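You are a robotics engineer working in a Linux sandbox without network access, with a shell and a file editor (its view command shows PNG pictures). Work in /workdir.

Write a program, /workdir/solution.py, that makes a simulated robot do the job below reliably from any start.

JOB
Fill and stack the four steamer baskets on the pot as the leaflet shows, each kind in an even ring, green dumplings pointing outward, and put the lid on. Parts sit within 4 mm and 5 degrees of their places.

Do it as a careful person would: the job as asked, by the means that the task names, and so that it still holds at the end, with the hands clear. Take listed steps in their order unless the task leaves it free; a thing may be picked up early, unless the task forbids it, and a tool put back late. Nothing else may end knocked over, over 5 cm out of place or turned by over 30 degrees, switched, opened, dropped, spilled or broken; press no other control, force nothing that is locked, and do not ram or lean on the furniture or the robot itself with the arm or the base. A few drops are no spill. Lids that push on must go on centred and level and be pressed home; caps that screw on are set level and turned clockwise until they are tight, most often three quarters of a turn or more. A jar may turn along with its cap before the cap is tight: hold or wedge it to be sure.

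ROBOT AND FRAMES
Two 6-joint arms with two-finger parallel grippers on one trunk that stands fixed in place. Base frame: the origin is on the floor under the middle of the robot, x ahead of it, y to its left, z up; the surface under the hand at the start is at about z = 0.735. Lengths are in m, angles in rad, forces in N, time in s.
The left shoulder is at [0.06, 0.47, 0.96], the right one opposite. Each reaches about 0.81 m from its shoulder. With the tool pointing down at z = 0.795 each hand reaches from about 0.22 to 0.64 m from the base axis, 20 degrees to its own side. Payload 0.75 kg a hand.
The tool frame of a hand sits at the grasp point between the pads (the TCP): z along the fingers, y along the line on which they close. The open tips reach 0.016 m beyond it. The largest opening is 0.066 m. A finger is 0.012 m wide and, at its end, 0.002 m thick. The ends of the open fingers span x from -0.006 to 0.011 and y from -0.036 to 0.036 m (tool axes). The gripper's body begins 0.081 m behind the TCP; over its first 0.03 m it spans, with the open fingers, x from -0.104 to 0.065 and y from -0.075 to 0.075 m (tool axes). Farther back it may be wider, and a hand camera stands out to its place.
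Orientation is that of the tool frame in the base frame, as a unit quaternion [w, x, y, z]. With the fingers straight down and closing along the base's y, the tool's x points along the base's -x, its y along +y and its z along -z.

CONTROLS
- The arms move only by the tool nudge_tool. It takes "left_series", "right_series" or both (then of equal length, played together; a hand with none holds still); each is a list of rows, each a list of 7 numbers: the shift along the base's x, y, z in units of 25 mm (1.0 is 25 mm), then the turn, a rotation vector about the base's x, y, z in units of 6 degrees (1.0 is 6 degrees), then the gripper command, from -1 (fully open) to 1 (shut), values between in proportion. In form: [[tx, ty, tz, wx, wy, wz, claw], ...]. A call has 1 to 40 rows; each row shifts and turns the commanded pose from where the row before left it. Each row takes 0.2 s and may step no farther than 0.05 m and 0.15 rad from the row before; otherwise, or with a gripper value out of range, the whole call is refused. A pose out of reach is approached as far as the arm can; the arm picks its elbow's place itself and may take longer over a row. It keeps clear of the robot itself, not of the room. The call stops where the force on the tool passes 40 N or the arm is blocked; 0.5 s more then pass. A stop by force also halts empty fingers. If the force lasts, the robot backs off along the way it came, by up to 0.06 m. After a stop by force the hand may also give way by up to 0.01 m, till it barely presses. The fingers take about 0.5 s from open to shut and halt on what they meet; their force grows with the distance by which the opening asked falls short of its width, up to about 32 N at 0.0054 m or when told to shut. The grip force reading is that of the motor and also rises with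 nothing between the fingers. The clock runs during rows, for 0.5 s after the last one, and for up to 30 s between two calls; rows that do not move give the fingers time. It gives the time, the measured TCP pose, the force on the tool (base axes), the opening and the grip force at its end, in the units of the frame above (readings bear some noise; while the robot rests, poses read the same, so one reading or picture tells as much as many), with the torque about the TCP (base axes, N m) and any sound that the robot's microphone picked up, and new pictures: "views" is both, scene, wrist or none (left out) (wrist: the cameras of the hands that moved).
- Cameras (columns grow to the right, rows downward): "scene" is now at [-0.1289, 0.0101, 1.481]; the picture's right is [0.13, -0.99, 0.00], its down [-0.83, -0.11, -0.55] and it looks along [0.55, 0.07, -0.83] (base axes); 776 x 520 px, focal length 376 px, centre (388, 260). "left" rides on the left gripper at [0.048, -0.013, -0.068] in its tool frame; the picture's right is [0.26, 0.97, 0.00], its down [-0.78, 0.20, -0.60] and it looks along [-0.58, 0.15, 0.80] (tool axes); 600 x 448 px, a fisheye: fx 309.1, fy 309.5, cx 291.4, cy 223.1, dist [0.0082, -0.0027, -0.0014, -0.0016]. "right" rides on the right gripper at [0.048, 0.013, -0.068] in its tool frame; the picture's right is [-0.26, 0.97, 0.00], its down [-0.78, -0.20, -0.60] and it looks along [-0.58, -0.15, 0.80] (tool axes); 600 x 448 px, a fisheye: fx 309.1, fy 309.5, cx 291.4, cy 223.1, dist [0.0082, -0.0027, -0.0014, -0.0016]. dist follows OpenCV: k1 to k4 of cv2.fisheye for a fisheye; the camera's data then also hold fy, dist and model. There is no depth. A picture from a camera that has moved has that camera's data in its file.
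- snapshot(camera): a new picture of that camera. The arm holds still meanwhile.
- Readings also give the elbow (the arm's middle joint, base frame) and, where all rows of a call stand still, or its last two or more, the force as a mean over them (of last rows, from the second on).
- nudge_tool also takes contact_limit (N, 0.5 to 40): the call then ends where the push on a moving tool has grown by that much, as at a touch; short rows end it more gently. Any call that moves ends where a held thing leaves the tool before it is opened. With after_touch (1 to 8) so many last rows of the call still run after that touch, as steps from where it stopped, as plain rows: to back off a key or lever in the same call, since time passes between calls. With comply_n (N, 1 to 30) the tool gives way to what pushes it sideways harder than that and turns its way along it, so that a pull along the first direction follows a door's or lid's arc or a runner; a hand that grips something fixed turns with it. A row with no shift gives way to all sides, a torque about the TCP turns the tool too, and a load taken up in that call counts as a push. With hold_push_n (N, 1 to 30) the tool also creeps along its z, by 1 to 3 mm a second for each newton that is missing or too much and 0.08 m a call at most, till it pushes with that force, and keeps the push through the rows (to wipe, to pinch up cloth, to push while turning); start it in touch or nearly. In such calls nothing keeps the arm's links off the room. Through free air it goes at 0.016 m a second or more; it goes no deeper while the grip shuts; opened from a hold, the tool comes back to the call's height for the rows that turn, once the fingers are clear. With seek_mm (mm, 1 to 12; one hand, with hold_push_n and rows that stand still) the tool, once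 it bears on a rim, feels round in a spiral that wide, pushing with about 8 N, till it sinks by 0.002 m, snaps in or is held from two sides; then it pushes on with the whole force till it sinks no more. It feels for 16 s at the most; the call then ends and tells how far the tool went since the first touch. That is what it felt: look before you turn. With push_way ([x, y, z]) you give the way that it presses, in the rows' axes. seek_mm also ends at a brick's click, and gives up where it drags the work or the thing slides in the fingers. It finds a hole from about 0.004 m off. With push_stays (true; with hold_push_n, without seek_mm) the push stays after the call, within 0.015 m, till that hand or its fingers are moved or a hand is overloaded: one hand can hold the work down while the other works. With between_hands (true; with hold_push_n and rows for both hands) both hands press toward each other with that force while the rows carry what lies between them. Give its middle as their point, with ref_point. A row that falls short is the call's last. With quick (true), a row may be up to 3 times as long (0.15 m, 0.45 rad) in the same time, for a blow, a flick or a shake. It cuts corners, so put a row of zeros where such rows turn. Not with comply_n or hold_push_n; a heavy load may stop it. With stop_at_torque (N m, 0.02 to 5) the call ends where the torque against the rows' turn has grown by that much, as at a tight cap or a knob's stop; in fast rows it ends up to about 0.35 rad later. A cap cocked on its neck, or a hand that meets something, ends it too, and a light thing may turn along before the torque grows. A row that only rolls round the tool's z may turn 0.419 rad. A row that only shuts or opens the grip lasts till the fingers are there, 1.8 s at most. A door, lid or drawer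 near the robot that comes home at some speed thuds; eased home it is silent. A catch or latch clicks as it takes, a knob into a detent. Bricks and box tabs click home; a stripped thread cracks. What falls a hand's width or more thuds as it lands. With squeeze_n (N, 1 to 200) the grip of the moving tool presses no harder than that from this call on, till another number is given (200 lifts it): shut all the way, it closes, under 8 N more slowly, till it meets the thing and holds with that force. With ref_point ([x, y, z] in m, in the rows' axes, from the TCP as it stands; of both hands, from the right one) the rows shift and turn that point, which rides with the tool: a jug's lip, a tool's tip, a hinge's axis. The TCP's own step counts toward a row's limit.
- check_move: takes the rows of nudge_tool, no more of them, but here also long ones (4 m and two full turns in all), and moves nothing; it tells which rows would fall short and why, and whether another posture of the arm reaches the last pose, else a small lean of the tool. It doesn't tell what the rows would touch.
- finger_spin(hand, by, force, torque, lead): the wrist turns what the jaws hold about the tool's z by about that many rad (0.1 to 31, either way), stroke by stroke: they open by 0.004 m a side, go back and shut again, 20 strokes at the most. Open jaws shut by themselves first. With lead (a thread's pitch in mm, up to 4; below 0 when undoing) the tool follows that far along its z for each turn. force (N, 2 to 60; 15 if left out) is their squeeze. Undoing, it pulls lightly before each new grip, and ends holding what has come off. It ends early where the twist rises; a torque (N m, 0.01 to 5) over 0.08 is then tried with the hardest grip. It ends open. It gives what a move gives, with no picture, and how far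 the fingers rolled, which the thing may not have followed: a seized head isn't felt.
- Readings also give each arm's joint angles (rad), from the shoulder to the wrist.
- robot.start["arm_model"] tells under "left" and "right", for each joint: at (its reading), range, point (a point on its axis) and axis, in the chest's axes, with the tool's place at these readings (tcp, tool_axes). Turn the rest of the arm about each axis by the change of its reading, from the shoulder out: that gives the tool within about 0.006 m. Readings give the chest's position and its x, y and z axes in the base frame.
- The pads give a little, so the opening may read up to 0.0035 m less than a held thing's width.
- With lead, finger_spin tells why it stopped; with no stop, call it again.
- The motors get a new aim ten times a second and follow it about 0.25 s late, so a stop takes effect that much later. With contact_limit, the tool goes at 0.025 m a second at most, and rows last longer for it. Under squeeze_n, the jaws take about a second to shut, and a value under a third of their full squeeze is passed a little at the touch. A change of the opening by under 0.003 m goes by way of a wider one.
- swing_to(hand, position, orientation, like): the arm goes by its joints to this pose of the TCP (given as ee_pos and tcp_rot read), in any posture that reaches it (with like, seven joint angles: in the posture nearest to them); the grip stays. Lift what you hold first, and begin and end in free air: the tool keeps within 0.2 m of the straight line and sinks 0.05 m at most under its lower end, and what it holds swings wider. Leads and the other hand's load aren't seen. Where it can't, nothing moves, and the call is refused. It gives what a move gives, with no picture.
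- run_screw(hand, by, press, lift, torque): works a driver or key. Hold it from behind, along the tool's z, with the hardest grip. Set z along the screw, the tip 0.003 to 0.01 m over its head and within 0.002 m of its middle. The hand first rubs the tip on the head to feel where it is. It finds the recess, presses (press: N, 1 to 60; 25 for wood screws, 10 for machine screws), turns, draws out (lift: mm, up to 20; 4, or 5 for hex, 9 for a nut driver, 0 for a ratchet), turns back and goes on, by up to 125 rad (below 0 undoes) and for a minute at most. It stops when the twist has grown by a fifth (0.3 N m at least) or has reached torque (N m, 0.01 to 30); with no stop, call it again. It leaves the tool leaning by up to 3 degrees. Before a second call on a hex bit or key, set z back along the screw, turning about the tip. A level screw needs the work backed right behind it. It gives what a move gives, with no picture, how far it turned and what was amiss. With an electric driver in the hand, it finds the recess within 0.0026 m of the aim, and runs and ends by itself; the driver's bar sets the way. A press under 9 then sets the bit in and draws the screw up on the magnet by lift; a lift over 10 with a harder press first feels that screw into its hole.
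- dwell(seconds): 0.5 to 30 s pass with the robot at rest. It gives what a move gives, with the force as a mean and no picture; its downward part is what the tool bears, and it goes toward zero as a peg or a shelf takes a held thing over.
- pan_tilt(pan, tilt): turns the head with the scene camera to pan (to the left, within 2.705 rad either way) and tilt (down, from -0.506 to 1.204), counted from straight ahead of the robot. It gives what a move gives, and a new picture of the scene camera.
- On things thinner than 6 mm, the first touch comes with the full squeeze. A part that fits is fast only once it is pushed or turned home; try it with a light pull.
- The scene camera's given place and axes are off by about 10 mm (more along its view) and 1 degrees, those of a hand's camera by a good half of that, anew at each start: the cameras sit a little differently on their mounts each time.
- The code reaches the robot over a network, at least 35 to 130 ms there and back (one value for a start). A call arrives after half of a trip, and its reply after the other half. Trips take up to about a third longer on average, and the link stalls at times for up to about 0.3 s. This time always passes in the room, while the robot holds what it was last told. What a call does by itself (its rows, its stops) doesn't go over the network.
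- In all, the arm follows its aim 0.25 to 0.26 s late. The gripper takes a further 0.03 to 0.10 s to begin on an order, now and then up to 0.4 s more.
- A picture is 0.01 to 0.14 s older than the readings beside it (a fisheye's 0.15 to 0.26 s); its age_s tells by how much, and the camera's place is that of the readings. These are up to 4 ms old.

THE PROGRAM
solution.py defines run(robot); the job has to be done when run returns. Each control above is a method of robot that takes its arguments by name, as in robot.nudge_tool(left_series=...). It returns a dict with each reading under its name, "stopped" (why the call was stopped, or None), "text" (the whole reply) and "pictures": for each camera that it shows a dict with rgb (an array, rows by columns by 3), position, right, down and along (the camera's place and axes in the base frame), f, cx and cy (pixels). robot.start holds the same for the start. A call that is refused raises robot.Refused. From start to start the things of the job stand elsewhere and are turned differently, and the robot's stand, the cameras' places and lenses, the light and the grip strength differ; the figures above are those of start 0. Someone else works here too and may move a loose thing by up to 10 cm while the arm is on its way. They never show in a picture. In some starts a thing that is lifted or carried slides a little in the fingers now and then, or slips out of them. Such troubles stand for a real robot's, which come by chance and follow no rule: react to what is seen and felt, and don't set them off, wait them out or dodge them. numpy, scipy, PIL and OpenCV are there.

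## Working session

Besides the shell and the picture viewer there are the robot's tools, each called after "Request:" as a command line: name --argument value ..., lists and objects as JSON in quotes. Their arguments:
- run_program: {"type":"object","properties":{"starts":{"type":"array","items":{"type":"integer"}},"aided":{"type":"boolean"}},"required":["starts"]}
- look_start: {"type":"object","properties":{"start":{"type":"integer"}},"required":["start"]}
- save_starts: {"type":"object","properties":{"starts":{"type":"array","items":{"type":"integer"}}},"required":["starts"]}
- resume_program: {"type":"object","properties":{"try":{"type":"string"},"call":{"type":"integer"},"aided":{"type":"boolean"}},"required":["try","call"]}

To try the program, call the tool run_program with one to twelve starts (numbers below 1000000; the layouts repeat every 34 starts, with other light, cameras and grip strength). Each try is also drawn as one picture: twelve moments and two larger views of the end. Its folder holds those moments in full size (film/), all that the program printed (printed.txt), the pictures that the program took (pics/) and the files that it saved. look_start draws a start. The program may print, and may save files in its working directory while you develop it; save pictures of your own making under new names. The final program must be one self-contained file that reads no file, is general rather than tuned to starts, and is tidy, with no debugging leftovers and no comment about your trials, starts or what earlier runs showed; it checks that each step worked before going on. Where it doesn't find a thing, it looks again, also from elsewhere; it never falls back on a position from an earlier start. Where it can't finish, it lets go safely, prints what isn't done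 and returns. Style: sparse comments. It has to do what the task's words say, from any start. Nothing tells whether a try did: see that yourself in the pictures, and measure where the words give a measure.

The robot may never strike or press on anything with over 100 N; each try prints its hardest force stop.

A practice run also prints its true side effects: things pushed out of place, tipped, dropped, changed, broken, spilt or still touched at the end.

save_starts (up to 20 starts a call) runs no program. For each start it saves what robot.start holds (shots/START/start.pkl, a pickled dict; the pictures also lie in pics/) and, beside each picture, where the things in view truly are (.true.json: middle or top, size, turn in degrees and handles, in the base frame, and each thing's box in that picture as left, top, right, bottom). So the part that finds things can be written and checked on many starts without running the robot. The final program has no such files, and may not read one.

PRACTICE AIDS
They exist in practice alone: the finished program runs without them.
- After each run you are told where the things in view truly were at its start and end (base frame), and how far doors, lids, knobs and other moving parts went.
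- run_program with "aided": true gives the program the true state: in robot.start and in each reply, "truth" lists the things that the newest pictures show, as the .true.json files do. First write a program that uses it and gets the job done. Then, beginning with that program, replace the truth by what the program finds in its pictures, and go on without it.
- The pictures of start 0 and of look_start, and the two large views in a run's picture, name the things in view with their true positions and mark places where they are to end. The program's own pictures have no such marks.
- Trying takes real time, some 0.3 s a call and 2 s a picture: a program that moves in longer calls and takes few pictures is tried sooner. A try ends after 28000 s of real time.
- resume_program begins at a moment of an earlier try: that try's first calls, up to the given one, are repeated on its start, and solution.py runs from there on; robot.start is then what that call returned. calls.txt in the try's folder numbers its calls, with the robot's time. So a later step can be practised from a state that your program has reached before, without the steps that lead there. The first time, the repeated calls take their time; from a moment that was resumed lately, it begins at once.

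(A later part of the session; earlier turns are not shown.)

```bash
cd /workdir; cat src/f_job.py
```

```text
# ---------------------------------------------------------------- the job

PARK = {"left": np.array([0.33, 0.51, 1.1]), "right": np.array([0.33, -0.48, 1.1])}
HEAD_POSES = [(0.12, 0.92), (0.3, 0.85), (-0.1, 0.98)]
GRIP = np.array([0.002, 0, 0.010])  # the point between the pads that holds, in the tool frame
WALL_OPENING, WALL_RADIUS, WALL_SHIFT = 0.028, 0.076, -0.0025
SQUEEZE = 10  # N
GRIP_WIDTHS = {"bun": (0.036, 0.049), "cone": (0.0355, 0.0393), "dumpling": (0.018, 0.048), "purse": (0.025, 0.038),
               "basket": (0.003, 0.012), "lid": (0.018, 0.034), "pot": (0.001, 0.014)}
YAWS = np.arange(24) * np.pi / 12


def gripping(point, R):
    return point - R @ GRIP, R


def raised(pose, height):
    return pose[0] + height * UP, pose[1]


def level(yaw):
    return turn(yaw * UP)


def turn_by_slats(view, thing):
    if thing.kind == "basket":
        yaw, clearness = slat_angle(view, thing)
        if clearness > 0.7:
            thing.R = thing.R @ level(wrap(yaw - thing.yaw, np.pi))


def fills(piece, slot):
    askew = abs(wrap(piece.yaw - slot.yaw, np.pi)) * (piece.kind == "dumpling")
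    return apart(piece.p, slot.p) < 0.0025 and askew < 0.055


class Job:
    def __init__(self, robot):
        self.robot = robot
        self.left, self.right, self.head = Arm(robot, "left"), Arm(robot, "right"), Head(robot)
        self.room = Room()
        self.pot = self.lid = None
        self.baskets = []  # not yet on the pot
        self.stack = []  # the pot and what is on it
        self.filling = []  # the pieces in the top basket

    # ------------------------------------------------------------ moving

    def go(self, arm, p, R, **options):
        arm.move(*self.room.route(arm, p, R), **options)

    def park(self, arm):
        if np.linalg.norm(arm.p - PARK[arm.side]) > 0.02:
            self.go(arm, PARK[arm.side], facing(0))

    def descend(self, arm, above, pose):
        """Goes down from above to the pose, and makes sure that nothing held the hand up."""
        arm.move(*self.room.route(arm, *above), pose, pace=0.02, exact=True)
        if np.linalg.norm(arm.p - pose[0]) > 0.005:
            raise Mishap(f"something is in the {arm.side} hand's way")

    def take(self, arm, thing):
        narrowest, widest = GRIP_WIDTHS[thing.kind]
        if thing.kind == "cone":
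            arm.pinch(widest, narrowest)
        else:
            arm.set_fingers(0, squeeze_n=SQUEEZE if thing.kind in FOOD else 200)
        if not narrowest < arm.width < widest:
            arm.set_fingers(min(max(arm.width + 0.01, widest), OPEN))
            raise Mishap(f"the {arm.side} hand missed the {thing.kind}")
        arm.held = thing.seen_from(arm.p, arm.R)
        if thing.kind != "pot":
            arm.held.p[1] = np.sign(arm.held.p[1]) * WALL_RADIUS * (thing.kind == "basket")
        arm.load, arm.grip, arm.slipped = thing, arm.width, False
        self.room.things.remove(thing)

    def let_go(self, arm, opening):
        thing, placed = arm.load, arm.held.moved(arm.p, arm.R)
        thing.p, thing.R = placed.p, placed.R
        arm.held = None
        arm.set_fingers(min(opening, OPEN))
        self.room.things.append(thing)

    def recover(self):
        """Empties the hands and draws them up."""
        for arm in (self.left, self.right):
            arm.rest()
            if arm.held and not arm.holds():
                arm.load.p = at_height(arm.held.moved(arm.p, arm.R).p, MAT + HEIGHT.get(arm.load.kind, 0))
                arm.load.R, arm.held = np.eye(3), None
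                self.room.things.append(arm.load)
            if arm.held and arm.held.kind == "pot":
                self.let_go(arm, WALL_OPENING)
            if arm.p[2] < PARK[arm.side][2] - 0.03:
                arm.move(arm.pulled_in(arm.p + 0.05 * UP, arm.R), pace=0.02)
        for arm in (self.right, self.left):
            if arm.held and arm.held.kind in FOOD:
                self.put_down(arm)
            elif arm.held:
                self.put_vessel(arm.load.p, YAWS)
            self.park(arm)

    def persist(self, step, *arguments, tries=5):
        for attempt in range(tries):
            try:
                if attempt:
                    self.recover()
                return step(*arguments)
            except (Mishap, self.robot.Refused) as mishap:
                print(f"{step.__name__}: {mishap}")
                last = mishap
        raise GiveUp(str(last))

    # ------------------------------------------------------------ looking

    def survey(self):
        """Finds the things and calibrates the arms and cameras on them."""
        for arm in (self.left, self.right):
            arm.move((PARK[arm.side], facing(0)))
        for pan, tilt in HEAD_POSES:
            self.robot.pan_tilt(pan=pan, tilt=tilt)
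            overview = self.head.shoot()
            view = self.head.view(overview)
            pots = [pot for pot in find_vessels([view], "pot") if handle_angle(view, pot)[1] > 0.4]
            lids = find_vessels([view], "lid")
            if pots and lids and len(find_vessels([view], "basket")) >= 3:
                break
        else:
            raise Mishap("the pot, the lid and the baskets aren't all in sight")
        cells = find_field(view, lids[0], pots[0]).cells & (GRID[..., 1] < pots[0].p[1])

        def landmarks(view):
            return find_vessels([view], "basket")[:4] + find_vessels([view], "lid")[:1] + \
                [piece for kind in ("cone", "dumpling", "purse") for piece in find_food(view, kind, cells)]

        marks, shots = landmarks(view), [overview]
        for arm, kinds, heights in ((self.left, ["basket"], (0.95, 1.04)), (self.right, FOOD, (0.89, 0.96))):
            middle = np.mean([mark.p for mark in marks if mark.kind in kinds], 0)
            heading = arm.heading(middle)
            middle = arm.shoulder + min(apart(middle, arm.shoulder), 0.43) * way(heading)
            poses = [(at_height(middle - 0.075 * way(heading + roll), heights[k % 2]), facing(heading + roll))
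                     for k, roll in enumerate((2.3, 1.15, 0, -1.15, -2.3))]
            towards = arm.heading(lids[0].p)
            poses.append(arm.pulled_in(at_height(lids[0].p - 0.04 * way(towards), 0.9), facing(towards)))
            own = []
            for pose in poses:
                arm.move(pose)
                own.append(arm.shoot())
            arm.eye, arm.eye_axes, quality = locate_eye([shot.picture for shot in own], arm.eye, arm.eye_axes, arm.width)
            arm.move((PARK[arm.side], facing(0)))
            if quality < 0.6:
                raise Mishap(f"the {arm.side} camera doesn't show the fingers")
            shots += own
        if min(calibrate(shots, marks, landmarks).values()) < 8:
            raise Mishap("the cameras don't agree")
        for arm in (self.left, self.right):
            arm.rest()
        view = self.head.view(overview)
        views = [view] + [self.left.view(shot) for shot in shots if shot.source is self.left]
        self.baskets = find_vessels(views, "basket")[:4]
        if len(self.baskets) < 4:
            raise Mishap("not all baskets are in sight")
        self.pot, self.lid = (refine([view], thing, resting(thing.kind)).thing for thing in
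                              (min(find_vessels([view], old.kind) or [old], key=lambda new: apart(new.p, old.p))
                               for old in (pots[0], lids[0])))
        self.pot.R = level(handle_angle(view, self.pot)[0])
        for basket in self.baskets:
            fitted = refine(views, basket, resting("basket", 0.01, 0.1)).thing
            yaw = max((slat_angle(view, fitted) for view in views), key=lambda found: found[1])[0]
            yaw = max((yaw, yaw + np.pi), key=lambda yaw: lacing(views, fitted, yaw))
            basket.p, basket.R = fitted.p, fitted.R @ level(yaw - fitted.yaw)
        self.stack = [self.pot]
        self.room.field = find_field(view, self.lid, self.pot)
        self.room.things = [self.pot, self.lid] + self.baskets
        self.note_food([view])

    def note_food(self, views):
        """Replaces what is known of the loose food by what the views show."""
        cells = self.room.field.cells
        vessels = self.room.of_kind(*CIRCLES)
        for vessel in vessels:
            cells = cells & ~cells_near(vessel.p, 0.085)
            for view in views:
                view.hide(vessel.body()[::3])
        found = []
        for view in views:
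            ground = disc_colour(view, np.array([self.room.field.front + 0.15, self.room.field.right + 0.2, MAT]), 0, 0.13)
            found += [piece for kind in FOOD for piece in find_food(view, kind, cells, MAT, ground)
                      if all(apart(piece.p, other.p) > 0.03 for other in found)]
        for piece in found:
            piece.p = refine([views[0]], Thing(piece.kind, at_height(piece.p, MAT), piece.R), resting(piece.kind)).thing.p
        self.room.things = vessels + self.filling + found
        return found

    def loose_pieces(self, kind):
        self.park(self.right)
        pieces = [piece for piece in self.note_food([self.head.view()]) if piece.kind == kind]
        field = self.room.field
        for arm, x, y in ((self.right, 0.1, field.right + 0.15), (self.right, 0.1, field.right + 0.35),
                          (self.left, 0.08, self.pot.p[1] - 0.15), (self.left, 0.08, self.pot.p[1] + 0.2)):
            if pieces:
                break
            self.go(arm, *arm.pulled_in(np.array([field.front + x, y, 0.97]), facing(0)))
            view = arm.view()
            self.park(arm)
            pieces = [piece for piece in self.note_food([view, self.head.view()]) if piece.kind == kind]
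        if not pieces:
            raise Mishap(f"no {kind} is in sight")
        return pieces

    def spot(self, view, thing):
        """Corrects a thing's place by the view, even if it was moved; False if it doesn't show."""
        tight = resting(thing.kind, 0.0007) if thing.kind in FOOD else resting(thing.kind, 0.003, 0.03)
        fit = refine([view], thing, tight)
        if fit.quality < 0.8:
            fit = max(fit, search(view, thing, 0.025, tight), key=lambda fit: fit.quality * fit.good)
        if fit.quality < (0.8 if thing.kind in CIRCLES else 0.55):
            loose = refine([view], fit.thing, resting(thing.kind, 0.008, 0.12))
            fit = loose if loose.quality > fit.quality + 0.1 else fit
        near = thing.kind in FOOD or apart(fit.thing.p, thing.p) < 0.012
        if not fit.good or not (near or looks_right(view, fit.thing)):
            found = find_food(view, thing.kind, cells_near(thing.p, 0.14), thing.p[2]) if thing.kind in FOOD else \
                find_vessels([view], thing.kind, thing.p[2], 0.7) + find_vessels([view], thing.kind, None, 0.7)
            others = [other for other in self.room.of_kind(thing.kind) if other is not thing]
            found = [new for new in found if all(np.linalg.norm(new.p - other.p) > 0.025 for other in others)]
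            if not found:
                return False
            fit = refine([view], min(found, key=lambda new: np.linalg.norm(new.p - thing.p)), tight)
        if thing in self.stack:
            for other in self.filling + self.stack[:-1]:
                other.p = other.p + at_height(fit.thing.p - thing.p, 0)
        keep = 0 if thing.kind == "dumpling" else thing.yaw - fit.thing.yaw
        thing.p, thing.R = fit.thing.p, fit.thing.R @ level(keep)
        return True

    def look_down_on(self, vessel, yaws=YAWS, shift=-0.02):
        """A view of the vessel from above by the left hand, by which its place is corrected."""
        arm = self.left
        for height in (0.09, 0.09, 0.16, 0.09):
            options = []
            for yaw in yaws:
                p = vessel.p + shift * way(yaw) + height * UP
                pose = arm.pulled_in(p, facing(yaw))
                short = p - pose[0]
                options.append((30 * np.linalg.norm(short) - 25 * short @ way(yaw), [pose]))
            plan = self.room.choose(arm, options, hand_points(OPEN))
            if plan is None:
                continue
            arm.aim_fingers(OPEN)
            self.go(arm, *plan[1][0])
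            view, before = arm.view(), vessel.p
            if not self.spot(view, vessel):
                self.park(arm)
                self.spot(self.head.view(), vessel)
            elif np.linalg.norm(vessel.p - before) < 0.025:
                if not self.filling:
                    turn_by_slats(view, vessel)
                return view
        raise Mishap(f"the {vessel.kind} isn't in sight")

    def check_hold(self, arm, view):
        """Corrects where the held thing sits in the fingers."""
        kind = arm.held.kind
        spread = (0.004, 0.001, 0.003, 0.02, 0.06, 0.1 * (kind == "dumpling")) if kind in FOOD else \
            (0.002, 0.0005, 0.002, 0.015, 0.03, 0.02 * (kind == "basket"))
        about_grip = np.eye(6)
        about_grip[:3, 3:] = np.cross(np.eye(3), arm.held.p - GRIP).T
        freedom = np.kron(np.eye(2), arm.R) @ about_grip @ np.diag(spread)
        guess = arm.held.moved(arm.p, arm.R)
        fit = refine([view], guess, freedom)
        if fit.quality < 0.8:
            for reach in (14, 24):
                loose = refine([view], guess, 2.5 * freedom, (reach, 10, 6, 4, 2, 2))
                fit = loose if loose.quality > fit.quality + 0.15 else fit
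        if fit.quality > 0.5:
            turn_by_slats(view, fit.thing)
            arm.held = fit.thing.seen_from(arm.p, arm.R)

    # ------------------------------------------------------------ food

    def grasp_plan(self, arm, piece):
        """How to take a piece: cost, poses above it and at it, and the opening."""
        inside = piece in self.filling
        height = 0.0107 if piece.kind == "cone" else 0.012
        leans = np.arange(0, 1, 0.05) if arm is self.right else [0]
        yaws = YAWS if piece.kind != "dumpling" else piece.yaw + (YAWS if arm is self.right else np.array([0, np.pi]))
        for margin in (0.008,) if inside else (0.02, 0.01):
            options = []
            for yaw in yaws:
                askew = abs(np.sin(yaw - piece.yaw)) * (piece.kind == "dumpling")
                for lean in leans:
                    if askew < 0.9 and (lean == 0 or np.cos(yaw - arm.heading(piece.p)) > 0.4):
                        pose = gripping(piece.p + (height + 0.004 * np.sin(lean)) * UP, facing(yaw, lean))
                        above = pose[0] + 0.056 * UP - 0.02 * np.sin(lean) * way(yaw), pose[1]
                        options.append((3 * lean + 2 * askew, [above, pose]))
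            opening = min(FOOD[piece.kind].width + margin, OPEN)
            plan = self.room.choose(arm, options, hand_points(opening), [piece])
            if plan:
                askew = abs(plan[1][1][1][:, 1] @ piece.R[:, 0]) * (piece.kind == "dumpling")
                return plan[0], plan[1], opening + 0.015 * askew
        return None

    def pick(self, arm, piece):
        for _ in range(3):
< truncated lines 305-384 >
...ond side."""
        basket, expected, views = self.stack[-1], len(self.filling), []
        for _ in range(2):
            side = bearing(self.left.R[:, 1]) - np.pi / 2
            yaws = [yaw for yaw in YAWS if not views or np.cos(yaw - side) < 0]
            views.append(self.look_down_on(basket, yaws))
            floor, tight, fits = basket.p[2] - FLOOR, resting(kind, 0.0007), []
            for view in views:
                ground = disc_colour(view, basket.p, 0.074, 0.078) - RIM_OVER_MAT
                for piece in find_food(view, kind, cells_near(basket.p, 0.07), floor, ground) + self.filling:
                    guess = Thing(kind, at_height(piece.p, floor), level(piece.yaw))
                    fits.append(refine(views, search(view, guess, 0.008, tight).thing, tight, (3, 2, 2)))
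            found = distinct([fit for fit in fits if fit.good], 0.022)
            self.room.things = [thing for thing in self.room.things if thing not in self.filling] + found
            self.filling = found
            if len(found) == expected and not self.strays(kind):
                break

    def place(self, kind):
        arm, basket = self.left, self.stack[-1]

        def plan(slots):
            here = arm.held.moved(arm.p, arm.R).p
            turns = (0, np.pi) if kind == "dumpling" else np.r_[np.linspace(-0.45, 0.45, 7), np.pi]
            places = [(min(abs(off), 0.5) + 20 * apart(slot.p, here), slot.p, slot.yaw + np.pi + off)
                      for slot in slots for off in turns]
            return self.release_plan(arm, places, FLOOR + 0.016)

        self.go(arm, *plan(self.empty_slots(kind))[0])
        view = arm.view()
        self.check_hold(arm, view)
        view.hide(arm.held.moved(arm.p, arm.R).body()[::5])
        fit = refine([view], basket, resting("basket", 0.002, 0.01))
        if fit.quality < 0.4 or apart(fit.thing.p, basket.p) > 0.006:
            raise Mishap("the basket isn't where it was")
        basket.p = (basket.p + fit.thing.p) / 2
        above, pose = plan(self.empty_slots(kind))
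        self.descend(arm, above, pose)
        self.let_go(arm, arm.width + 0.009)
        self.filling.append(arm.load)
        arm.move(above, pace=0.02)

    def add_piece(self, kind):
        """Puts one more piece in its place; True if the ring is complete."""
        self.inspect(kind)
        if not self.empty_slots(kind):
            return True
        if self.strays(kind):
            self.pick(self.left, self.strays(kind)[0])
        else:
            self.fetch(kind)
        self.place(kind)
        return False

    def fill(self, kind):
        if not any(self.persist(self.add_piece, kind) for _ in range(FOOD[kind].count + 9)):
            raise GiveUp(f"the {kind}s don't sit in their places")

    # ------------------------------------------------------------ vessels

    def seat(self, vessel, host):
        """Where a basket or the lid is to sit; the host is another vessel or that place itself."""
        return host.p + (HEIGHT[vessel.kind] - FOOT) * UP if isinstance(host, Thing) else host

    def vessel_plan(self, vessel, seat, yaws):
        """A grasp that also allows putting the vessel on the seat: the poses above it and at it, and the opening."""
        if vessel.kind == "lid":
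            grasps = [gripping((KNOB_TOP - 0.009) * UP, facing(yaw)) for yaw in YAWS]
        else:
            grasps = [gripping(WALL_RADIUS * way(angle) + WALL_SHIFT * way(yaw) - 0.02 * UP, facing(yaw))
                      for angle in YAWS for yaw in (angle + np.pi / 2, angle - np.pi / 2)]
        spare = 0.008 * way(self.left.heading(seat)) + 0.03 * UP
        options = []
        for p, R in grasps:
            pose = vessel.p + vessel.R @ p, vessel.R @ R
            above = pose[0] + 0.05 * vessel.R[:, 2], pose[1]
            unseen = vessel.kind == "basket" and p @ R[:, 1] > 0
            for yaw in yaws:
                end = seat + level(yaw) @ p, level(yaw) @ R
                reach = max(apart(each[0], self.left.shoulder) for each in (pose, end))
                options.append((3 * reach + 0.3 * unseen, [above, pose, (end[0] + spare, end[1]), end]))
        opening = 0.046 if vessel.kind == "lid" else WALL_OPENING
        skip = [thing for thing in self.room.things if apart(thing.p, vessel.p) < 0.03]
        plan = self.room.choose(self.left, options, hand_points(opening), skip)
        return plan and (plan[1][0], plan[1][1], opening)

    def pick_vessel(self, vessel, seat, yaws):
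        arm = self.left
        self.look_down_on(vessel)
        for _ in range(3):
            plan = self.vessel_plan(vessel, seat, yaws)
            if plan is None:
                break
            arm.aim_fingers(plan[2])
            self.go(arm, *plan[0])
            before = Thing(vessel.kind, vessel.p, vessel.R)
            fit = refine([arm.view()], vessel, resting(vessel.kind, 0.002, 0.01), (12, 8, 5, 3, 2))
            if fit.quality < 0.6 or apart(fit.thing.p, vessel.p) > 0.008:
                self.look_down_on(vessel)
                continue
            vessel.p = fit.thing.p
            above, pose = ((p + vessel.p - before.p, R) for p, R in plan[:2])
            self.descend(arm, above, pose)
            self.take(arm, vessel)
            return arm.move(raised(pose, 0.03), pace=0.012)
        raise Mishap(f"the left hand can't get at the {vessel.kind}")

    def put_vessel(self, host, yaws):
        arm = self.left
        vessel = arm.load

        def plan():
            options = []
            for yaw in yaws:
                R = level(yaw) @ arm.held.R.T
                pose = self.seat(vessel, host) - R @ arm.held.p, R
                swing = np.linalg.norm(rotvec(R @ arm.R.T))
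                options.append((apart(pose[0], arm.shoulder) + 0.03 * swing, [raised(pose, 0.022), pose]))
            best = self.room.choose(arm, options, hand_points(arm.width + 0.016))
            if best is None:
                raise Mishap(f"there is no way to put the {vessel.kind} down")
            return best[1]

        self.go(arm, *plan()[0])
        self.check_hold(arm, arm.view())
        if isinstance(host, Thing):
            self.check_host(host)
        above, pose = plan()
        arm.move(*self.room.route(arm, *above), raised(pose, FOOT + 0.002), pace=0.015, exact=True)
        arm.move(raised(pose, -0.001), pace=0.004)
        if arm.p[2] > pose[0][2] + FOOT + 0.005:
            raise Mishap(f"something is in the {vessel.kind}'s way")
        self.let_go(arm, arm.width + 0.016)
        arm.move(arm.pulled_in(pose[0] + 0.045 * UP, pose[1]), pace=0.02)

    def check_host(self, host):
        """Makes sure that the vessel under the held one is still there."""
        arm, view = self.left, self.head.view()
        view.hide(arm.held.moved(arm.p, arm.R).body()[::3])
        view.hide(arm.p + hand_points(arm.width) @ arm.R.T)
        fit = refine([view], host, resting(host.kind), (3, 2, 2))
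        if fit.seen > 0.12 and (fit.quality < 0.4 or apart(fit.thing.p, host.p) > 0.008):
            raise Mishap(f"the {host.kind} isn't where it was")
        if fit.seen > 0.12 and apart(fit.thing.p, host.p) > 0.004:
            host.p = at_height(fit.thing.p, host.p[2])

    def move_vessel(self, vessel, host, yaw=None):
        """Puts a basket or the lid on the host; on the stack it has to go home."""
        nested = isinstance(host, Thing)
        if nested and apart(vessel.p, host.p) > 0.1:
            self.look_down_on(host)
        self.pick_vessel(vessel, self.seat(vessel, host), YAWS[::3] if yaw is None else [yaw])
        self.put_vessel(host, YAWS if yaw is None else [yaw])
        self.look_down_on(vessel)
        if nested:
            height, tilt = (0.003, 0.025) if host in self.stack else (0.009, 0.12)
            if abs(vessel.p[2] - self.seat(vessel, host)[2]) > height or vessel.tilt > tilt:
                raise Mishap(f"the {vessel.kind} doesn't sit in the {host.kind}")
            host.p = at_height(vessel.p, host.p[2])
        if yaw is not None and abs(wrap(vessel.yaw - yaw)) > 0.06:
            raise Mishap(f"the {vessel.kind} sits askew")

    def drag_pot(self, goal):
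        """Draws the pot, which is too heavy to lift, over the mat to where the left arm can work above it."""
        arm, pot = self.left, self.pot
        if not arm.held:
            self.look_down_on(pot)
            if apart(pot.p, goal) < 0.012:
                return True
            options = []
            for angle in YAWS:
                for sense in (-1, 1):
                    for lean in (0, 0.06, 0.12, 0.18):
                        R = turn(lean * way(angle + np.pi / 2)) @ facing(angle + sense * np.pi / 2)
                        pose = gripping(pot.p + 0.076 * way(angle) - 0.014 * UP, R)
                        if abs(np.sin(angle - pot.yaw)) > 0.55:
                            cost = 5 * lean - way(angle) @ unit(goal - pot.p)
                            options.append((cost, [(pose[0] - 0.04 * R[:, 2], R), pose, (pose[0] + goal - pot.p, R)]))
            plan = self.room.choose(arm, options, hand_points(WALL_OPENING), [pot])
            if plan is None:
                raise Mishap("the left hand can't get at the pot")
            arm.aim_fingers(WALL_OPENING)
            self.go(arm, *plan[1][0])
            self.descend(arm, *plan[1][:2])
            self.take(arm, pot)
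        start = arm.held.moved(arm.p, arm.R)
        outline = np.vstack([0.076 * compass(24) - 0.06 * UP, 0.082 * compass(24) - 0.012 * UP] +
                            [np.array([(0.098, 0.022, -0.022), (0.098, -0.022, -0.022)]) * [end, 1, 1] for end in (-1, 1)])
        outline = outline @ start.R.T

        def cost(via):
            path = np.vstack([np.linspace(start.p, via, 12)[2:], np.linspace(via, goal, 12)])
            gaps = self.room.distances((path[:, None] + outline).reshape(-1, 3)).reshape(len(path), -1).min(1)
            return apart(start.p, via) + apart(via, goal) + 20 * np.maximum(0.015 - gaps, 0).mean()

        ticks = np.linspace(-0.5, 0.5, 11) * apart(start.p, goal)
        via = min(((start.p + goal) / 2 + (x, y, 0) for x in ticks for y in ticks), key=cost)
        p, R = arm.p, arm.R
        arm.move(*((at_height(p + point - start.p, p[2]), R) for point in (via, goal)), pace=0.012)
        self.let_go(arm, WALL_OPENING)
        pot.p, pot.R = at_height(pot.p, MAT + HEIGHT["pot"]), level(pot.yaw)
        arm.move((arm.p - 0.05 * R[:, 2], R), pace=0.02)
        return False

    def make_room(self):
        """Clears a spot near the left arm and the mat between the arms, and brings the pot to that spot."""
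        first = min(self.baskets, key=lambda basket: apart(basket.p, self.lid.p))
        spot = at_height(first.p, self.pot.p[2])
        hosts = [basket for basket in self.baskets if basket is not first and basket.tilt < 0.04]
        for vessel, order in ((first, self.pot.p), (self.lid, self.left.shoulder)):
            hosts.sort(key=lambda host: apart(host.p, order))
            host = next((host for host in hosts if self.vessel_plan(vessel, self.seat(vessel, host), YAWS[::3])), None)
            if host is None:
                raise GiveUp(f"there is no place to set the {vessel.kind} aside")
            self.persist(self.move_vessel, vessel, host)
            hosts.remove(host)

        def cost(p):
            ends = [p + end * 0.02 * self.pot.R[:, 0] for end in (-1, 1)]
            gap = min(apart(end, basket.p) for end in ends for basket in self.baskets) - 0.162
            return apart(p, spot) + 5 * max(0.022 - gap, 0) + 5 * max(apart(p, self.left.shoulder) - 0.435, 0)

        ticks = np.arange(-0.06, 0.061, 0.005)
        goal = min((spot + (x, y, 0) for x in ticks for y in ticks), key=cost)
        for _ in range(4):
            if self.persist(self.drag_pot, goal):
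                break
        if apart(self.pot.p, self.left.shoulder) > 0.46:
            raise GiveUp("the pot doesn't come within reach")
        self.persist(self.find_handles)

    def find_handles(self):
        """The baskets and the rings are set square to the pot's handles."""
        yaws = self.pot.yaw + np.r_[-0.3, 0, 0.3, np.pi - 0.3, np.pi, np.pi + 0.3]
        yaw, clearness = handle_angle(self.look_down_on(self.pot, yaws, 0.07), self.pot)
        if clearness < 0.35:
            self.park(self.left)
            yaw, clearness = handle_angle(self.head.view(), self.pot)
        if clearness > 0.35:
            self.pot.R = level(yaw)
        self.pot.R = level(wrap(self.pot.yaw + np.pi / 2, np.pi) - np.pi / 2)

    def add_basket(self):
        def covered(basket):
            return any(apart(other.p, basket.p) < 0.1 and other.p[2] > basket.p[2] + 0.008
                       for other in self.baskets + [self.lid])

        if all(covered(basket) for basket in self.baskets):
            ticks = np.arange(-0.1, 0.26, 0.01)
            spots = [at_height(self.pot.p + (x, y + 0.1, 0), MAT + HEIGHT["lid"]) for x in ticks for y in ticks]

            def cost(p):
                gap = min(apart(p, thing.p) - 0.16 - 0.03 * (thing is self.pot) for thing in self.baskets + [self.pot])
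                behind = 0.45 - abs(self.left.heading(p) - self.left.heading(self.pot.p))
                return apart(p, self.left.shoulder) + 20 * max(0.02 - gap, 0) + 2 * max(behind, 0) + \
                    20 * max(self.room.field.front + 0.09 - p[0], 0) + 20 * max(p[1] - self.pot.p[1] - 0.17, 0)

            self.persist(self.move_vessel, self.lid, min(spots, key=cost))
        basket = min((basket for basket in self.baskets if not covered(basket)),
                     key=lambda basket: self.left.heading(basket.p))
        self.persist(self.move_vessel, basket, self.stack[-1], self.pot.yaw)
        self.baskets.remove(basket)
        self.cover(basket)

    def cover(self, vessel):
        self.room.things = [thing for thing in self.room.things if thing not in self.filling]
        self.filling = []
        self.stack.append(vessel)

    def put_lid_on(self):
        self.persist(self.move_vessel, self.lid, self.stack[-1])
        self.cover(self.lid)

    def steps(self):
        yield "finding the things", lambda: self.persist(self.survey, tries=3)
        yield "bringing the pot within reach", self.make_room
        for kind in FOOD:
            yield f"the basket for the {kind}s", self.add_basket
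            yield f"the {kind}s", lambda kind=kind: self.fill(kind)
        yield "the lid", self.put_lid_on

    def finish(self):
        for arm in (self.right, self.left):
            self.park(arm)


def run(robot):
    job = Job(robot)
    steps = list(job.steps())
    for done, (_, step) in enumerate(steps):
        try:
            step()
        except (GiveUp, Mishap, robot.Refused) as reason:
            print(f"Stopped ({reason}). Not done: " + ", ".join(name for name, _ in steps[done:]))
            break
    else:
        print("All four baskets are filled and stacked, and the lid is on.")
    job.finish()
```

```bash
cd /workdir; sed -n 300,390p src/f_job.py; cat tmp/exp_t.py
```

```text
                return plan[0], plan[1], opening + 0.015 * askew
        return None

    def pick(self, arm, piece):
        for _ in range(3):
            plan = self.grasp_plan(arm, piece)
            if plan is None:
                break
            arm.aim_fingers(plan[2])
            self.go(arm, *plan[1][0])
            before = piece.p
            if not self.spot(arm.view(), piece):
                raise Mishap(f"the {piece.kind} isn't where it was")
            plan = self.grasp_plan(arm, piece)
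            if plan and np.linalg.norm(piece.p - before) < 0.015:
                above, pose = plan[1]
                self.descend(arm, above, pose)
                yaw = bearing(pose[1][:, 1]) - np.pi / 2
                piece.R = piece.R @ level(yaw - piece.yaw - wrap(yaw - piece.yaw, np.pi) * (piece.kind == "dumpling"))
                self.take(arm, piece)
                if piece in self.filling:
                    self.filling.remove(piece)
                arm.move(raised(pose, 0.008), pace=0.01)
                if max(arm.mean_squeeze(), arm.mean_squeeze()) < 0.5:
                    arm.move(pose, pace=0.01)
                    self.let_go(arm, plan[2])
                    raise Mishap(f"the {piece.kind} didn't come up")
                return arm.move(above, pace=0.025)
        raise Mishap(f"the {arm.side} hand can't get at the {piece.kind}")

    def release_plan(self, arm, places, height):
        """Of places (cost, point, yaw) for the held piece, the poses above the best one and at it."""
        held = arm.held
        options = []
        for cost, point, yaw in places:
            R = level(yaw) @ held.R.T
            pose = point + 0.0007 * UP - R @ held.p, R
            options.append((cost, [raised(pose, height), pose]))
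        plan = self.room.choose(arm, options, np.vstack([hand_points(arm.width + 0.009), held.body()[::3]]))
        if plan is None:
            raise Mishap(f"there is no room to put the {held.kind} down")
        return plan[1]

    def put_down(self, arm):
        """Stands the held piece on a free spot of the mat that both arms reach."""
        cells = GRID[::4, ::4].reshape(-1, 3) + MAT * UP
        reach = np.max([np.hypot(*(cells - each.shoulder)[:, :2].T) for each in (self.left, self.right)], 0)
        cells, reach = (part[(reach < 0.572) & (cells[:, 0] > self.room.field.front + 0.04)] for part in (cells, reach))
        free = np.min([np.hypot(*(cells - thing.p)[:, :2].T) - (0.16 if thing.kind in CIRCLES else 0.03)
                       for thing in self.room.things], 0)
        costs = 60 * np.maximum(0.06 - free, 0) + 10 * reach + 30 * np.maximum(self.room.field.front + 0.06 - cells[:, 0], 0)
        places = [(costs[k], cells[k], yaw) for k in np.argsort(costs)[:12:3] for yaw in YAWS]
        above, pose = self.release_plan(arm, places, 0.05)
        self.go(arm, *above)
        arm.move(pose, pace=0.02)
        self.let_go(arm, arm.width + 0.016)
        arm.load.p, arm.load.R = at_height(arm.load.p, MAT), level(arm.load.yaw)
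        arm.move(above)

    def fetch(self, kind):
        """Takes a piece into the left hand, by way of the right one if it lies too far."""
        pieces = self.loose_pieces(kind)
        piece = next((piece for piece in pieces if self.grasp_plan(self.left, piece)), None)
        if piece is None:
            pieces.sort(key=lambda piece: apart(piece.p, self.right.shoulder))
            piece = next((piece for piece in pieces if self.grasp_plan(self.right, piece)), pieces[0])
            self.pick(self.right, piece)
            self.put_down(self.right)
            self.park(self.right)
        self.pick(self.left, piece)

    def slots(self, kind):
        """The places of the ring in the top basket; the first lies square to the pot's handles."""
        food = FOOD[kind]
        angles = self.pot.yaw + np.pi / 2 + np.arange(food.count) * 2 * np.pi / food.count
        return [Thing(kind, self.stack[-1].p - FLOOR * UP + food.ring * way(angle), level(angle)) for angle in angles]

    def empty_slots(self, kind):
        return [slot for slot in self.slots(kind) if not any(fills(piece, slot) for piece in self.filling)]

    def strays(self, kind):
        return [piece for piece in self.filling if not any(fills(piece, slot) for slot in self.slots(kind))]

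    def inspect(self, kind):
        """Notes what is in the top basket; what seems amiss is looked at from a second side."""
        basket, expected, views = self.stack[-1], len(self.filling), []
        for _ in range(2):
            side = bearing(self.left.R[:, 1]) - np.pi / 2
            yaws = [yaw for yaw in YAWS if not views or np.cos(yaw - side) < 0]
            views.append(self.look_down_on(basket, yaws))
            floor, tight, fits = basket.p[2] - FLOOR, resting(kind, 0.0007), []

def touch(arm):
    free=0.0387; aim=free; miss=0; log=[]
    for k in range(200):
        arm.set_fingers(aim+0.004+0.002*(k%2),squeeze_n=200)
        nearest=free-0.00008-(free-0.00008-arm.width)%FINGER_STEP
        if nearest<free-0.00034-0.00002*max(miss-6,0): miss+=1; continue
        miss=0; aim=nearest; arm.set_fingers(aim+0.00015); f=arm.mean_squeeze(); log.append('%.1f/%.1f/%.1f'%(aim*1000,arm.width*1000,f))
        if f>0.3:
            f=(f+arm.mean_squeeze())/2
            if f>0.45: return aim,log,k
        if aim<0.0358: return None,log,k
        free=aim
def experiment(job):
    arm=job.right; N=[0]; job.survey(); rng=np.random.default_rng(int(job.pot.p[0]*1e7)); out=open('res.txt','w')
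    def cones():
        arm.shoot(); return [t for t in _T['truth'] if 'cone' in t['name']]
    def gone(C):
        n=sum(t['centre'][2]<-1 for t in C); b=n>N[0]; N[0]=max(n,N[0]); return b
    for piece,m in zip(sorted(job.room.of_kind('cone'),key=lambda t:t.p[0])[:4],'ABCA'):
        if N[0]>=3 or _T['t']>600: break
        try:
            head=arm.heading(piece.p); res=[]
            for k in range(3):
                yaw=head-0.6+0.19*k; R=facing(yaw); P=lambda:(piece.p+0.0198*UP-R[:,0]*0.002,R)
                arm.aim_fingers(0.056); job.go(arm,*raised(P(),0.05)); job.spot(arm.view(),piece); pose=P()
                arm.move(pose,pace=0.02,exact=True); z=(arm.p-piece.p)[2]*1000
                aim,log,n=touch(arm); res.append('[z%.1f>%.1f n%d %s]'%(z,(arm.p-piece.p)[2]*1000,n,' '.join(log[-2:])))
                if gone(cones()): res.append('TOUCHBROKE'); break
                if aim is None: res.append('none'); arm.set_fingers(0.056); continue
                t=_T['t']; o=arm.opening
                if m=='A': arm.set_fingers(o-0.00305)
                if m=='C': arm.set_fingers(o-0.0014)
                if m=='B':
                    ws=list(o-np.arange(1,9)*0.0002); ws+=ws[-1:]*2
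                    arm.read(job.robot.nudge_tool(right_series=[[0]*6+[float(1-2*w/OPEN)] for w in ws])); arm.aim_fingers(ws[-1])
                res.append('%.1f/%.1f(%.1fs)'%(arm.width*1000,arm.squeeze,_T['t']-t))
                if gone(cones()): res.append('BROKE'); break
                try: arm.move(raised(pose,0.03),pace=0.01)
                except Mishap: pass
                if gone(cones()): res.append('LIFTBROKE'); break
                res.append('%.1f/%.1f'%(arm.width*1000,arm.squeeze)); arm.move(raised(pose,0.001),pace=0.008); arm.set_fingers(0.056)
                if gone(cones()): res.append('DOWNBROKE'); break
            arm.set_fingers(0.056); arm.move(arm.pulled_in(arm.p+0.06*UP,arm.R))
        except Mishap as e:
            res.append(str(e)); arm.set_fingers(0.056); arm.move(arm.pulled_in(arm.p+0.06*UP,arm.R))
        out.write('%s %s\n'%(m,' '.join(res))); out.flush()
```

```bash
cd /workdir; cat src/a_geom.py src/e_room.py; cat src/t_debug.py; cat build.py; cat tmp/ed.py
```

```text
"""Fills and stacks four steamer baskets on their pot and puts the lid on."""
from dataclasses import dataclass, field

import cv2
import numpy as np
from scipy.optimize import least_squares
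from scipy.spatial.transform import Rotation

UP = np.array([0.0, 0.0, 1.0])
MAT = 0.747
OPEN = 0.066


class Mishap(Exception):
    """A step didn't work and may be tried again."""


class GiveUp(Exception):
    pass


# ---------------------------------------------------------------- geometry

def turn(vector):
    return cv2.Rodrigues(np.array(vector, float))[0]


def rotvec(matrix):
    return Rotation.from_matrix(matrix).as_rotvec()


def wrap(angle, period=2 * np.pi):
    return (angle + period / 2) % period - period / 2


def unit(v):
    return v / (np.linalg.norm(v, axis=-1, keepdims=True) + 1e-12)


def way(angle):
    return np.stack([np.cos(angle), np.sin(angle), np.zeros_like(angle)], -1)


def bearing(v):
    return np.arctan2(v[1], v[0])


def apart(a, b):
    return np.hypot(a[0] - b[0], a[1] - b[1])


def at_height(p, z):
    return np.array([p[0], p[1], z])


def compass(count):
    return way(np.arange(count) * 2 * np.pi / count)


def facing(yaw, lean=0.0):
    """Fingers down and the camera looking along yaw; lean swings the tips that way."""
    return turn(yaw * UP) @ turn([0, -lean, 0]) @ np.diag([-1.0, 1.0, -1.0])


# ---------------------------------------------------------------- keeping clear

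def block(xs, ys, zs):
    return np.array([(x, y, z) for x in xs for y in ys for z in zs]) / 1000


HAND_BODY = np.vstack([block((-28, 0, 28), range(-78, 79, 26), (-78, -110, -140)),
                       block((-107, -80, -54), (-30, 0, 30), (-78, -110, -140)),
                       block((45, 68), (-33, -11, 11, 33), (-58, -81, -110, -140))])
LEAFLET_LEAN, LEAFLET_TOP, BOX_TOP = 0.5, 1.02, 0.81
WALLS = (-0.335, 1.055)  # the table's ends, counted from the right edge of the mat


def hand_points(width):
    depth = np.linspace(0, 0.09, 10)
    return np.vstack([HAND_BODY] + [
        np.c_[x, side * (width / 2 + y), 0.018 - depth] for side in (-1, 1)
        for x in (-0.0023 - 0.34 * np.minimum(depth, 0.072), 0.0075 + 0.21 * depth)
        for y in (0.09 * depth, 0.0011 + 0.42 * np.minimum(depth, 0.058))])


def tubes(thing):
    """Upright tubes round a thing, as x, y, inner radius, outer radius and top."""
    along = thing.R[:, 0]
    parts = {
        "basket": [(0, 0.072, 0.08, 0.08 * np.sin(thing.tilt))],
        "pot": [(0, 0.072, 0.082, 0), (0.076, -1, 0.027, -0.012), (-0.076, -1, 0.027, -0.012)],
        "lid": [(0, -1, 0.08, 0.006), (0, -1, 0.05, 0.014), (0, -1, 0.015, KNOB_TOP)],
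        "bun": [(0, -1, 0.023, 0.022), (0, -1, 0.017, 0.033)],
        "cone": [(0, -1, 0.0195, 0.018), (0, -1, 0.015, 0.034)],
        "dumpling": [(shift, -1, 0.0135, 0.027) for shift in (-0.012, 0, 0.012)],
        "purse": [(0, -1, 0.0175, 0.031)],
    }[thing.kind]
    return [(*(thing.p + shift * along)[:2], inner, outer, thing.p[2] + top) for shift, inner, outer, top in parts]


def outside(*gaps):
    """Signed distance from a body that is bounded by surfaces at these signed distances."""
    return np.linalg.norm(np.maximum(gaps, 0), axis=0) + np.minimum(np.max(gaps, 0), 0)


class Room:
    """What stands on the table, and the ways round it."""

    def __init__(self):
        self.things = []
        self.field = None

    def of_kind(self, *kinds):
        return [thing for thing in self.things if thing.kind in kinds]

    def distances(self, points, skip=()):
        x, y, z = points.T
        gaps = [z - MAT + 0.008]
        if self.field:
            leaflet = (self.field.back - x) * np.cos(LEAFLET_LEAN) + (z - MAT) * np.sin(LEAFLET_LEAN)
            gaps += [outside(leaflet, y - self.field.left, z - LEAFLET_TOP),
                     outside(y - self.field.right + 0.008, z - BOX_TOP),
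                     y - self.field.right - WALLS[0], self.field.right + WALLS[1] - y]
        shapes = [tube for thing in self.things if thing not in skip for tube in tubes(thing)]
        if shapes:
            cx, cy, inner, outer, top = np.array(shapes).T[:, :, None]
            radius = np.hypot(x - cx, y - cy)
            gaps += list(outside(np.maximum(radius - outer, inner - radius), z - top))
        return np.min(gaps, 0)

    def gap(self, arm, q, points, skip, p=None):
        """How far the points of the tool and the forearm stay from everything."""
        here, R, _, pivots = arm.hand(q)
        shift = 0 if p is None else p - here
        links = np.vstack([np.linspace(pivots[2], pivots[4], 8), np.linspace(pivots[4], here - 0.14 * R[:, 2], 3)])
        gaps = self.distances(np.vstack([links, here + points @ R.T]) + shift, skip)
        return min(gaps[:len(links)].min() - 0.04, gaps[len(links):].min())

    def choose(self, arm, options, points, skip=()):
        """Of options (cost, poses, ...), the cheapest one whose poses are in reach and clear, or None."""
        best, least = None, np.inf
        for option in sorted(options, key=lambda option: option[0]):
            if option[0] >= least:
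                break
            aims = [arm.joints(*pose) for pose in option[1]]
            if any(q is None for q in aims):
                continue
            gap = min(self.gap(arm, q, points, skip) for q in aims)
            cost = option[0] + 150 * max(0.01 - gap, 0) + 0.04 * abs(aims[0][5] - arm.q[5]) + \
                2 * max(abs(aims[-1][5]) - 2.8, 0) + 3 * max(0.35 - aims[-1][4], 0)
            if gap > 0.0005 and cost < least:
                best, least = option, cost
        return best

    def route(self, arm, p, R):
        """Poses that lead to this one, straight or over what is in the way."""
        points = hand_points(max(arm.width, arm.opening))
        if arm.held:
            points = np.vstack([points, arm.held.body()[::3]])
        goal = arm.joints(p, R)
        if goal is None:
            raise Mishap(f"a place is out of the {arm.side} arm's reach")
        wanted = min(0.018, self.gap(arm, arm.q, points, ()), self.gap(arm, goal, points, ())) - 0.002
        routes = [[(p, R)]] + [[arm.pulled_in(at_height(arm.p, z), arm.R), arm.pulled_in(at_height(p, z), R), (p, R)]
                               for z in np.arange(max(arm.p[2], p[2]), 1.2, 0.02)]
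        best, widest = None, min(0.003, wanted)
        for poses in routes:
            stations = [(arm.p, arm.q)] + [(pose[0], arm.joints(*pose)) for pose in poses]
            if any(q is None for _, q in stations):
                continue
            gap = min(self.gap(arm, qa + (qb - qa) * share, points, (), a + (b - a) * share)
                      for (a, qa), (b, qb) in zip(stations, stations[1:])
                      for share in np.linspace(0, 1, int(np.linalg.norm(b - a) / 0.015 + np.abs(qb - qa).max() / 0.2) + 2))
            if gap >= wanted:
                return poses
            if gap > widest:
                best, widest = poses, gap
        if best is None:
            raise Mishap(f"the {arm.side} arm has no clear way")
        return best




# ======== debugging tail
import os, pickle, time, traceback, functools
_LOG = []; _T = dict(t=0, calls=0, pics=0, depth=0, truth=None)
def _say(s): open('trace.txt', 'a').write('%6.0f c%d %s%s\n' % (_T['t'], _T['calls'], '  ' * _T['depth'], s))
def _f(x): return ' '.join('%.1f' % v for v in np.ravel(x))
def _d(a):
    if isinstance(a, Thing): return '%s(%s y%.1f t%.1f)' % (a.kind, _f(a.p * 1000), np.degrees(a.yaw), np.degrees(a.tilt))
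    if isinstance(a, Arm): return a.side[0]
    if isinstance(a, View): return 'v%s' % getattr(a, 'no', '?')
    if isinstance(a, (list, tuple)) and len(a) < 6: return '[' + ','.join(map(_d, a)) + ']'
    if isinstance(a, np.ndarray): return _f(a * 1000) if a.size == 3 else '..'
    if isinstance(a, float): return '%.3f' % a
    return str(a)[:30] if not isinstance(a, (list, tuple)) else '[%d]' % len(a)
class _Robot:
    def __init__(s, r): s.r = r; s.start = r.start; s.Refused = r.Refused
    def __getattr__(s, n):
        if n.startswith('__') or n == 'r': raise AttributeError(n)
        def call(**k):
            o = getattr(s.r, n)(**k); _T['calls'] += 1; _T['t'] = o.get('t', _T['t']); _T['reply'] = o
            if o.get('truth'): _T['truth'] = o['truth']; pickle.dump((_T['calls'], o['truth']), open('truth.pkl', 'ab'))
            if o.get('stopped') or 'sound' in str(o.get('text', '')).lower() or o.get('sound'): _say('!! %s | %s' % (o.get('stopped'), o.get('sound') or ''))
            for p in (o.get('pictures') or {}).values(): p['no'] = _T['calls']
            return o
        return call
    def __getstate__(s): return {'x': 1}
_vi = View.__init__
def _view_init(s, picture, pose=None): _vi(s, picture, pose); s.no = picture.get('no'); s.picture = picture
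View.__init__ = _view_init
def _keep(v, things, tag):
    os.makedirs('dbg', exist_ok=True)
    pickle.dump(dict(pic=dict(v.picture, rgb=cv2.imencode('.png', v.rgb)[1]), pose=(v.eye, v.axes), hidden=cv2.imencode('.png', v.hidden.astype(np.uint8))[1], things=[(t.kind, t.p, t.R) for t in things]), open('dbg/%04d_%s.pkl' % (v.no, tag), 'wb'))
_refine = refine
def refine(views, guess, *a, **k):
    f = _refine(views, guess, *a, **k); _T['fit'] = f; _T['view'] = views[0]
    import sys
    who = sys._getframe(1).f_code.co_name
    if who in ('spot', 'pick_vessel', 'place', 'check_hold', 'check_host') and len(views) == 1:
        _say('fit v%s %s q%.2f s%.2f d[%s] t%.1f' % (views[0].no, guess.kind, f.quality, f.seen, _f((f.thing.p - guess.p) * 1000), np.degrees(f.thing.tilt))); _keep(views[0], [guess, f.thing], who.strip('<>'))
    return f
def _wrap(cls, name):
    fn = getattr(cls, name)
    @functools.wraps(fn)
    def w(self, *a, **k):
        _say('%s %s' % (name, ' '.join(_d(x) for x in a))); _T['depth'] += 1
        try: r = fn(self, *a, **k)
        except Exception as e: _say('EXC %r' % e); raise
        finally: _T['depth'] -= 1
        if name == 'look_down_on': _say('  -> ' + _d(a[0])); _T['last'] = r
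        if name == 'check_hold': h = a[0].held; _say('  -> %s rot[%s]' % (_f(h.p * 1000), _f(np.degrees(rotvec(h.R @ _T['held'].R.T)))) + ' was ' + _f(_T['held'].p * 1000))
        if name == 'find_handles': _say('  -> ' + _d(self.pot) + ' %.2f' % handle_angle(_T['last'], self.pot)[1])
        if name == 'take': _T['held'] = a[0].held; _say('  -> width %.1f force %.1f' % (a[0].width * 1000, _T['reply'][a[0].side + '_grip_force']))
        if name == 'inspect':
            sl = self.slots(a[0]); _keep(_T['last'], self.filling + [self.stack[-1]], 'inspect')
            _say('  -> ' + ' | '.join('%s %.1f' % (_f((p.p - s.p) * 1000), np.degrees(wrap(p.yaw - s.yaw, np.pi))) for p in self.filling for s in [min(sl, key=lambda s: apart(s.p, p.p))]))
        if name == 'note_food': _keep(a[0][0], r, 'food'); _say('  -> ' + ' '.join('%s%d' % (k, sum(p.kind == k for p in r)) for k in FOOD))
        return r
    setattr(cls, name, w)
for _n in 'survey note_food look_down_on check_hold take let_go pick put_down inspect place pick_vessel put_vessel move_vessel drag_pot recover find_handles'.split():
    if hasattr(Job, _n): _wrap(Job, _n)
_move = Arm.move
def _mv(self, *poses, **k):
    c = _T['calls']
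    try: return _move(self, *poses, **k)
    finally: _say('mv %s n%d to %s err[%s] rot%.1f F[%s] w%.1f q4,5,6[%s] calls%d' % (self.side[0], len(poses), _f(poses[-1][0] * 1000), _f((self.p - poses[-1][0]) * 1000), np.degrees(np.linalg.norm(rotvec(self.R @ poses[-1][1].T))), ' '.join('%.0f' % x for x in self.force), self.width * 1000, _f(self.q[3:]), _T['calls'] - c))
Arm.move = _mv
_ms = Arm.mean_squeeze
def _msq(self):
    r = _ms(self); _say('sq ask %.2f w %.1f f %.1f' % (self.opening * 1000, self.width * 1000, r)); return r
Arm.mean_squeeze = _msq
def _state(job):
    import io
    class P(pickle.Pickler):
        def persistent_id(s, o): return o.__name__ if isinstance(o, type) and o.__name__ in ('Job', 'Arm', 'Head', 'Room', 'Thing', 'Field', '_Robot') else 'view' if isinstance(o, View) else None
    b = io.BytesIO(); P(b).dump(job); return b.getvalue()
def run(robot):
    robot = _Robot(robot); cfg = CONFIG; first = 0
    if cfg.get('resume'):
        class U(pickle.Unpickler):
            def persistent_load(s, n): return None if n == 'view' else globals()[n]
        import io
        first, _T['calls'], blob = cfg['resume']; job = U(io.BytesIO(blob)).load()
        job.robot = job.left.robot = job.right.robot = job.head.robot = robot
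    else: job = Job(robot)
    steps = list(job.steps())
    if cfg.get('exp'): return experiment(job)
    try:
        for done, (name, step) in enumerate(steps):
            if done < first: continue
            if done >= cfg.get('until', 99): break
            _say('==== %d %s' % (done, name)); pickle.dump((done, _T['calls'], _state(job)), open('state%d.pkl' % done, 'wb'))
            step()
        else: print('DONE', round(_T['t']))
        pickle.dump((done, _T['calls'], _state(job)), open('state%d.pkl' % done, 'wb')) if done == cfg.get('until') else job.finish()
    except Exception as e:
        _say(traceback.format_exc()); print('FAILED at', name, repr(e))
import sys,glob,pickle
src=''.join(open(f).read() for f in sorted(glob.glob('/workdir/src/[a-s]_*.py')))
if sys.argv[1:]!=['final']:
    cfg={}
    for a in sys.argv[1:]:
        k,v=a.split('=')
        if k=='resume':
            r,n=v.split(':'); d=glob.glob(f'/workdir/runs/{r}')[0]; cfg[k]=pickle.load(open(f'{d}/state{n}.pkl','rb')); print('try',d.split('/')[-1],'call',cfg[k][1])
        else: cfg[k]=eval(v)
    src+='\nCONFIG = %r\n'%cfg+open('/workdir/src/t_debug.py').read()
open('/workdir/solution.py','w').write(src); compile(src,'s','exec')
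def sub(f,a,b,n=1):
    f={'A':'src/c_arm.py','J':'src/f_job.py','E':'src/e_room.py','V':'src/b_vision.py','T':'src/t_debug.py','C':'src/d_calibrate.py','G':'src/a_geom.py'}.get(f,f)
    s=open(f).read(); assert s.count(a)>=1,(f,a); assert n==0 or s.count(a)==1,('many',f,a); open(f,'w').write(s.replace(a,b))
```

```bash
cd /workdir; ls -t tmp/*.py | head -40; grep -n "squeeze_n" tmp/exp*.py | cut -c1-220 | head -40; ls runs | tail -30
```

```text
tmp/exp_t.py
tmp/exp_h.py
tmp/cn2.py
tmp/cn.py
tmp/e4.py
tmp/e3.py
tmp/l5.py
tmp/e2.py
tmp/w2.py
tmp/w1.py
tmp/h1.py
tmp/l4.py
tmp/l3.py
tmp/e1.py
tmp/l2.py
tmp/l1.py
tmp/v1.py
tmp/ed.py
tmp/exp_touch.py
tmp/exp_feel.py
tmp/exp_ease.py
tmp/exp_phase.py
tmp/exp_wedge.py
tmp/exp_cone.py
tmp/exp_move.py
tmp/exp_cone.py:8:        t=_T['t']; arm.set_fingers(w/1000,squeeze_n=sq); return '%.1f/%.1f'%(arm.width*1000,_T['reply']['right_grip_force']),_T['t']-t
tmp/exp_ease.py:14:    arm.set_fingers(OPEN,squeeze_n=200); stats=[]
tmp/exp_feel.py:22:    arm.set_fingers(OPEN,squeeze_n=200); stats=[]
tmp/exp_h.py:18:                arm.set_fingers(0.044); arm.set_fingers(0,squeeze_n=4); w,f=arm.width*1000,arm.squeeze
tmp/exp_phase.py:5:        r=job.robot.nudge_tool(right_series=[[0]*6+[1-2*w/66] for w in ws],squeeze_n=sq); arm.read(r); arm.aim_fingers(ws[-1]/1000); return '%.2f'%(arm.width*1000)
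tmp/exp_phase.py:36:                arm.set_fingers(0,squeeze_n=cap); out.append('cap '+S(piece))
tmp/exp_phase.py:38:            print(w0,' '.join(out)); arm.set_fingers(0.055); arm.set_fingers(0.055,squeeze_n=200); raise Done
tmp/exp_t.py:5:        arm.set_fingers(aim+0.004+0.002*(k%2),squeeze_n=200)
tmp/exp_wedge.py:10:    arm.set_fingers(OPEN,squeeze_n=200)
027_start0
028_start0
028_start24
028_start3
028_start9
029_start0
029_start13
029_start2
029_start20
029_start24
029_start32
029_start4
029_start9
030_start0
030_start13
030_start2
030_start20
030_start24
030_start32
030_start4
030_start9
031_start0
031_start13
031_start2
031_start24
031_start34
031_start36
032_start0
032_start13
032_start2
```

```bash
cd /workdir; grep -n "====\|EXC\|!!\|move_vessel\|check_host\|  -> basket\|take \|let_go" runs/030_start9/trace.txt | cut -c1-200 | head -50
```

```text
1:     0 c0 ==== 0 finding the things
21:    85 c32 ==== 1 bringing the pot within reach
22:    85 c32 move_vessel basket(375.8 304.4 802.3 y-53.0 t0.2) basket(553.7 304.0 802.0 y21.6 t0.3)
26:    91 c34     -> basket(553.9 303.7 801.7 y20.9 t0.2)
31:    93 c36       -> basket(376.0 304.1 802.3 y-53.2 t0.1)
35:    98 c39     take l basket(376.2 304.2 802.5 y-53.2 t0.1)
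48:   112 c49     let_go l 0.024
58:   120 c55     -> basket(707.0 310.9 801.4 y28.2 t0.2)
59:   120 c55   EXC Mishap("the basket doesn't sit in the basket")
63:   128 c59 move_vessel basket(707.0 310.9 801.4 y28.2 t0.2) basket(553.9 303.7 801.7 y20.9 t0.2)
89:   157 c75     EXC Mishap("the basket isn't in sight")
90:   157 c75   EXC Mishap("the basket isn't in sight")
92:   159 c77 move_vessel basket(707.0 310.9 801.4 y28.2 t0.2) basket(578.4 314.3 803.5 y20.9 t8.0)
118:   188 c93     EXC Mishap("the basket isn't in sight")
119:   188 c93   EXC Mishap("the basket isn't in sight")
121:   190 c95 move_vessel basket(707.0 310.9 801.4 y28.2 t0.2) basket(578.5 314.9 803.2 y20.9 t8.5)
147:   220 c111     EXC Mishap("the basket isn't in sight")
148:   220 c111   EXC Mishap("the basket isn't in sight")
150:   222 c113 move_vessel basket(707.0 310.9 801.4 y28.2 t0.2) basket(578.7 315.4 802.7 y20.9 t8.7)
176:   251 c129     EXC Mishap("the basket isn't in sight")
177:   251 c129   EXC Mishap("the basket isn't in sight")
183:    self.persist(self.move_vessel, vessel, host)
```

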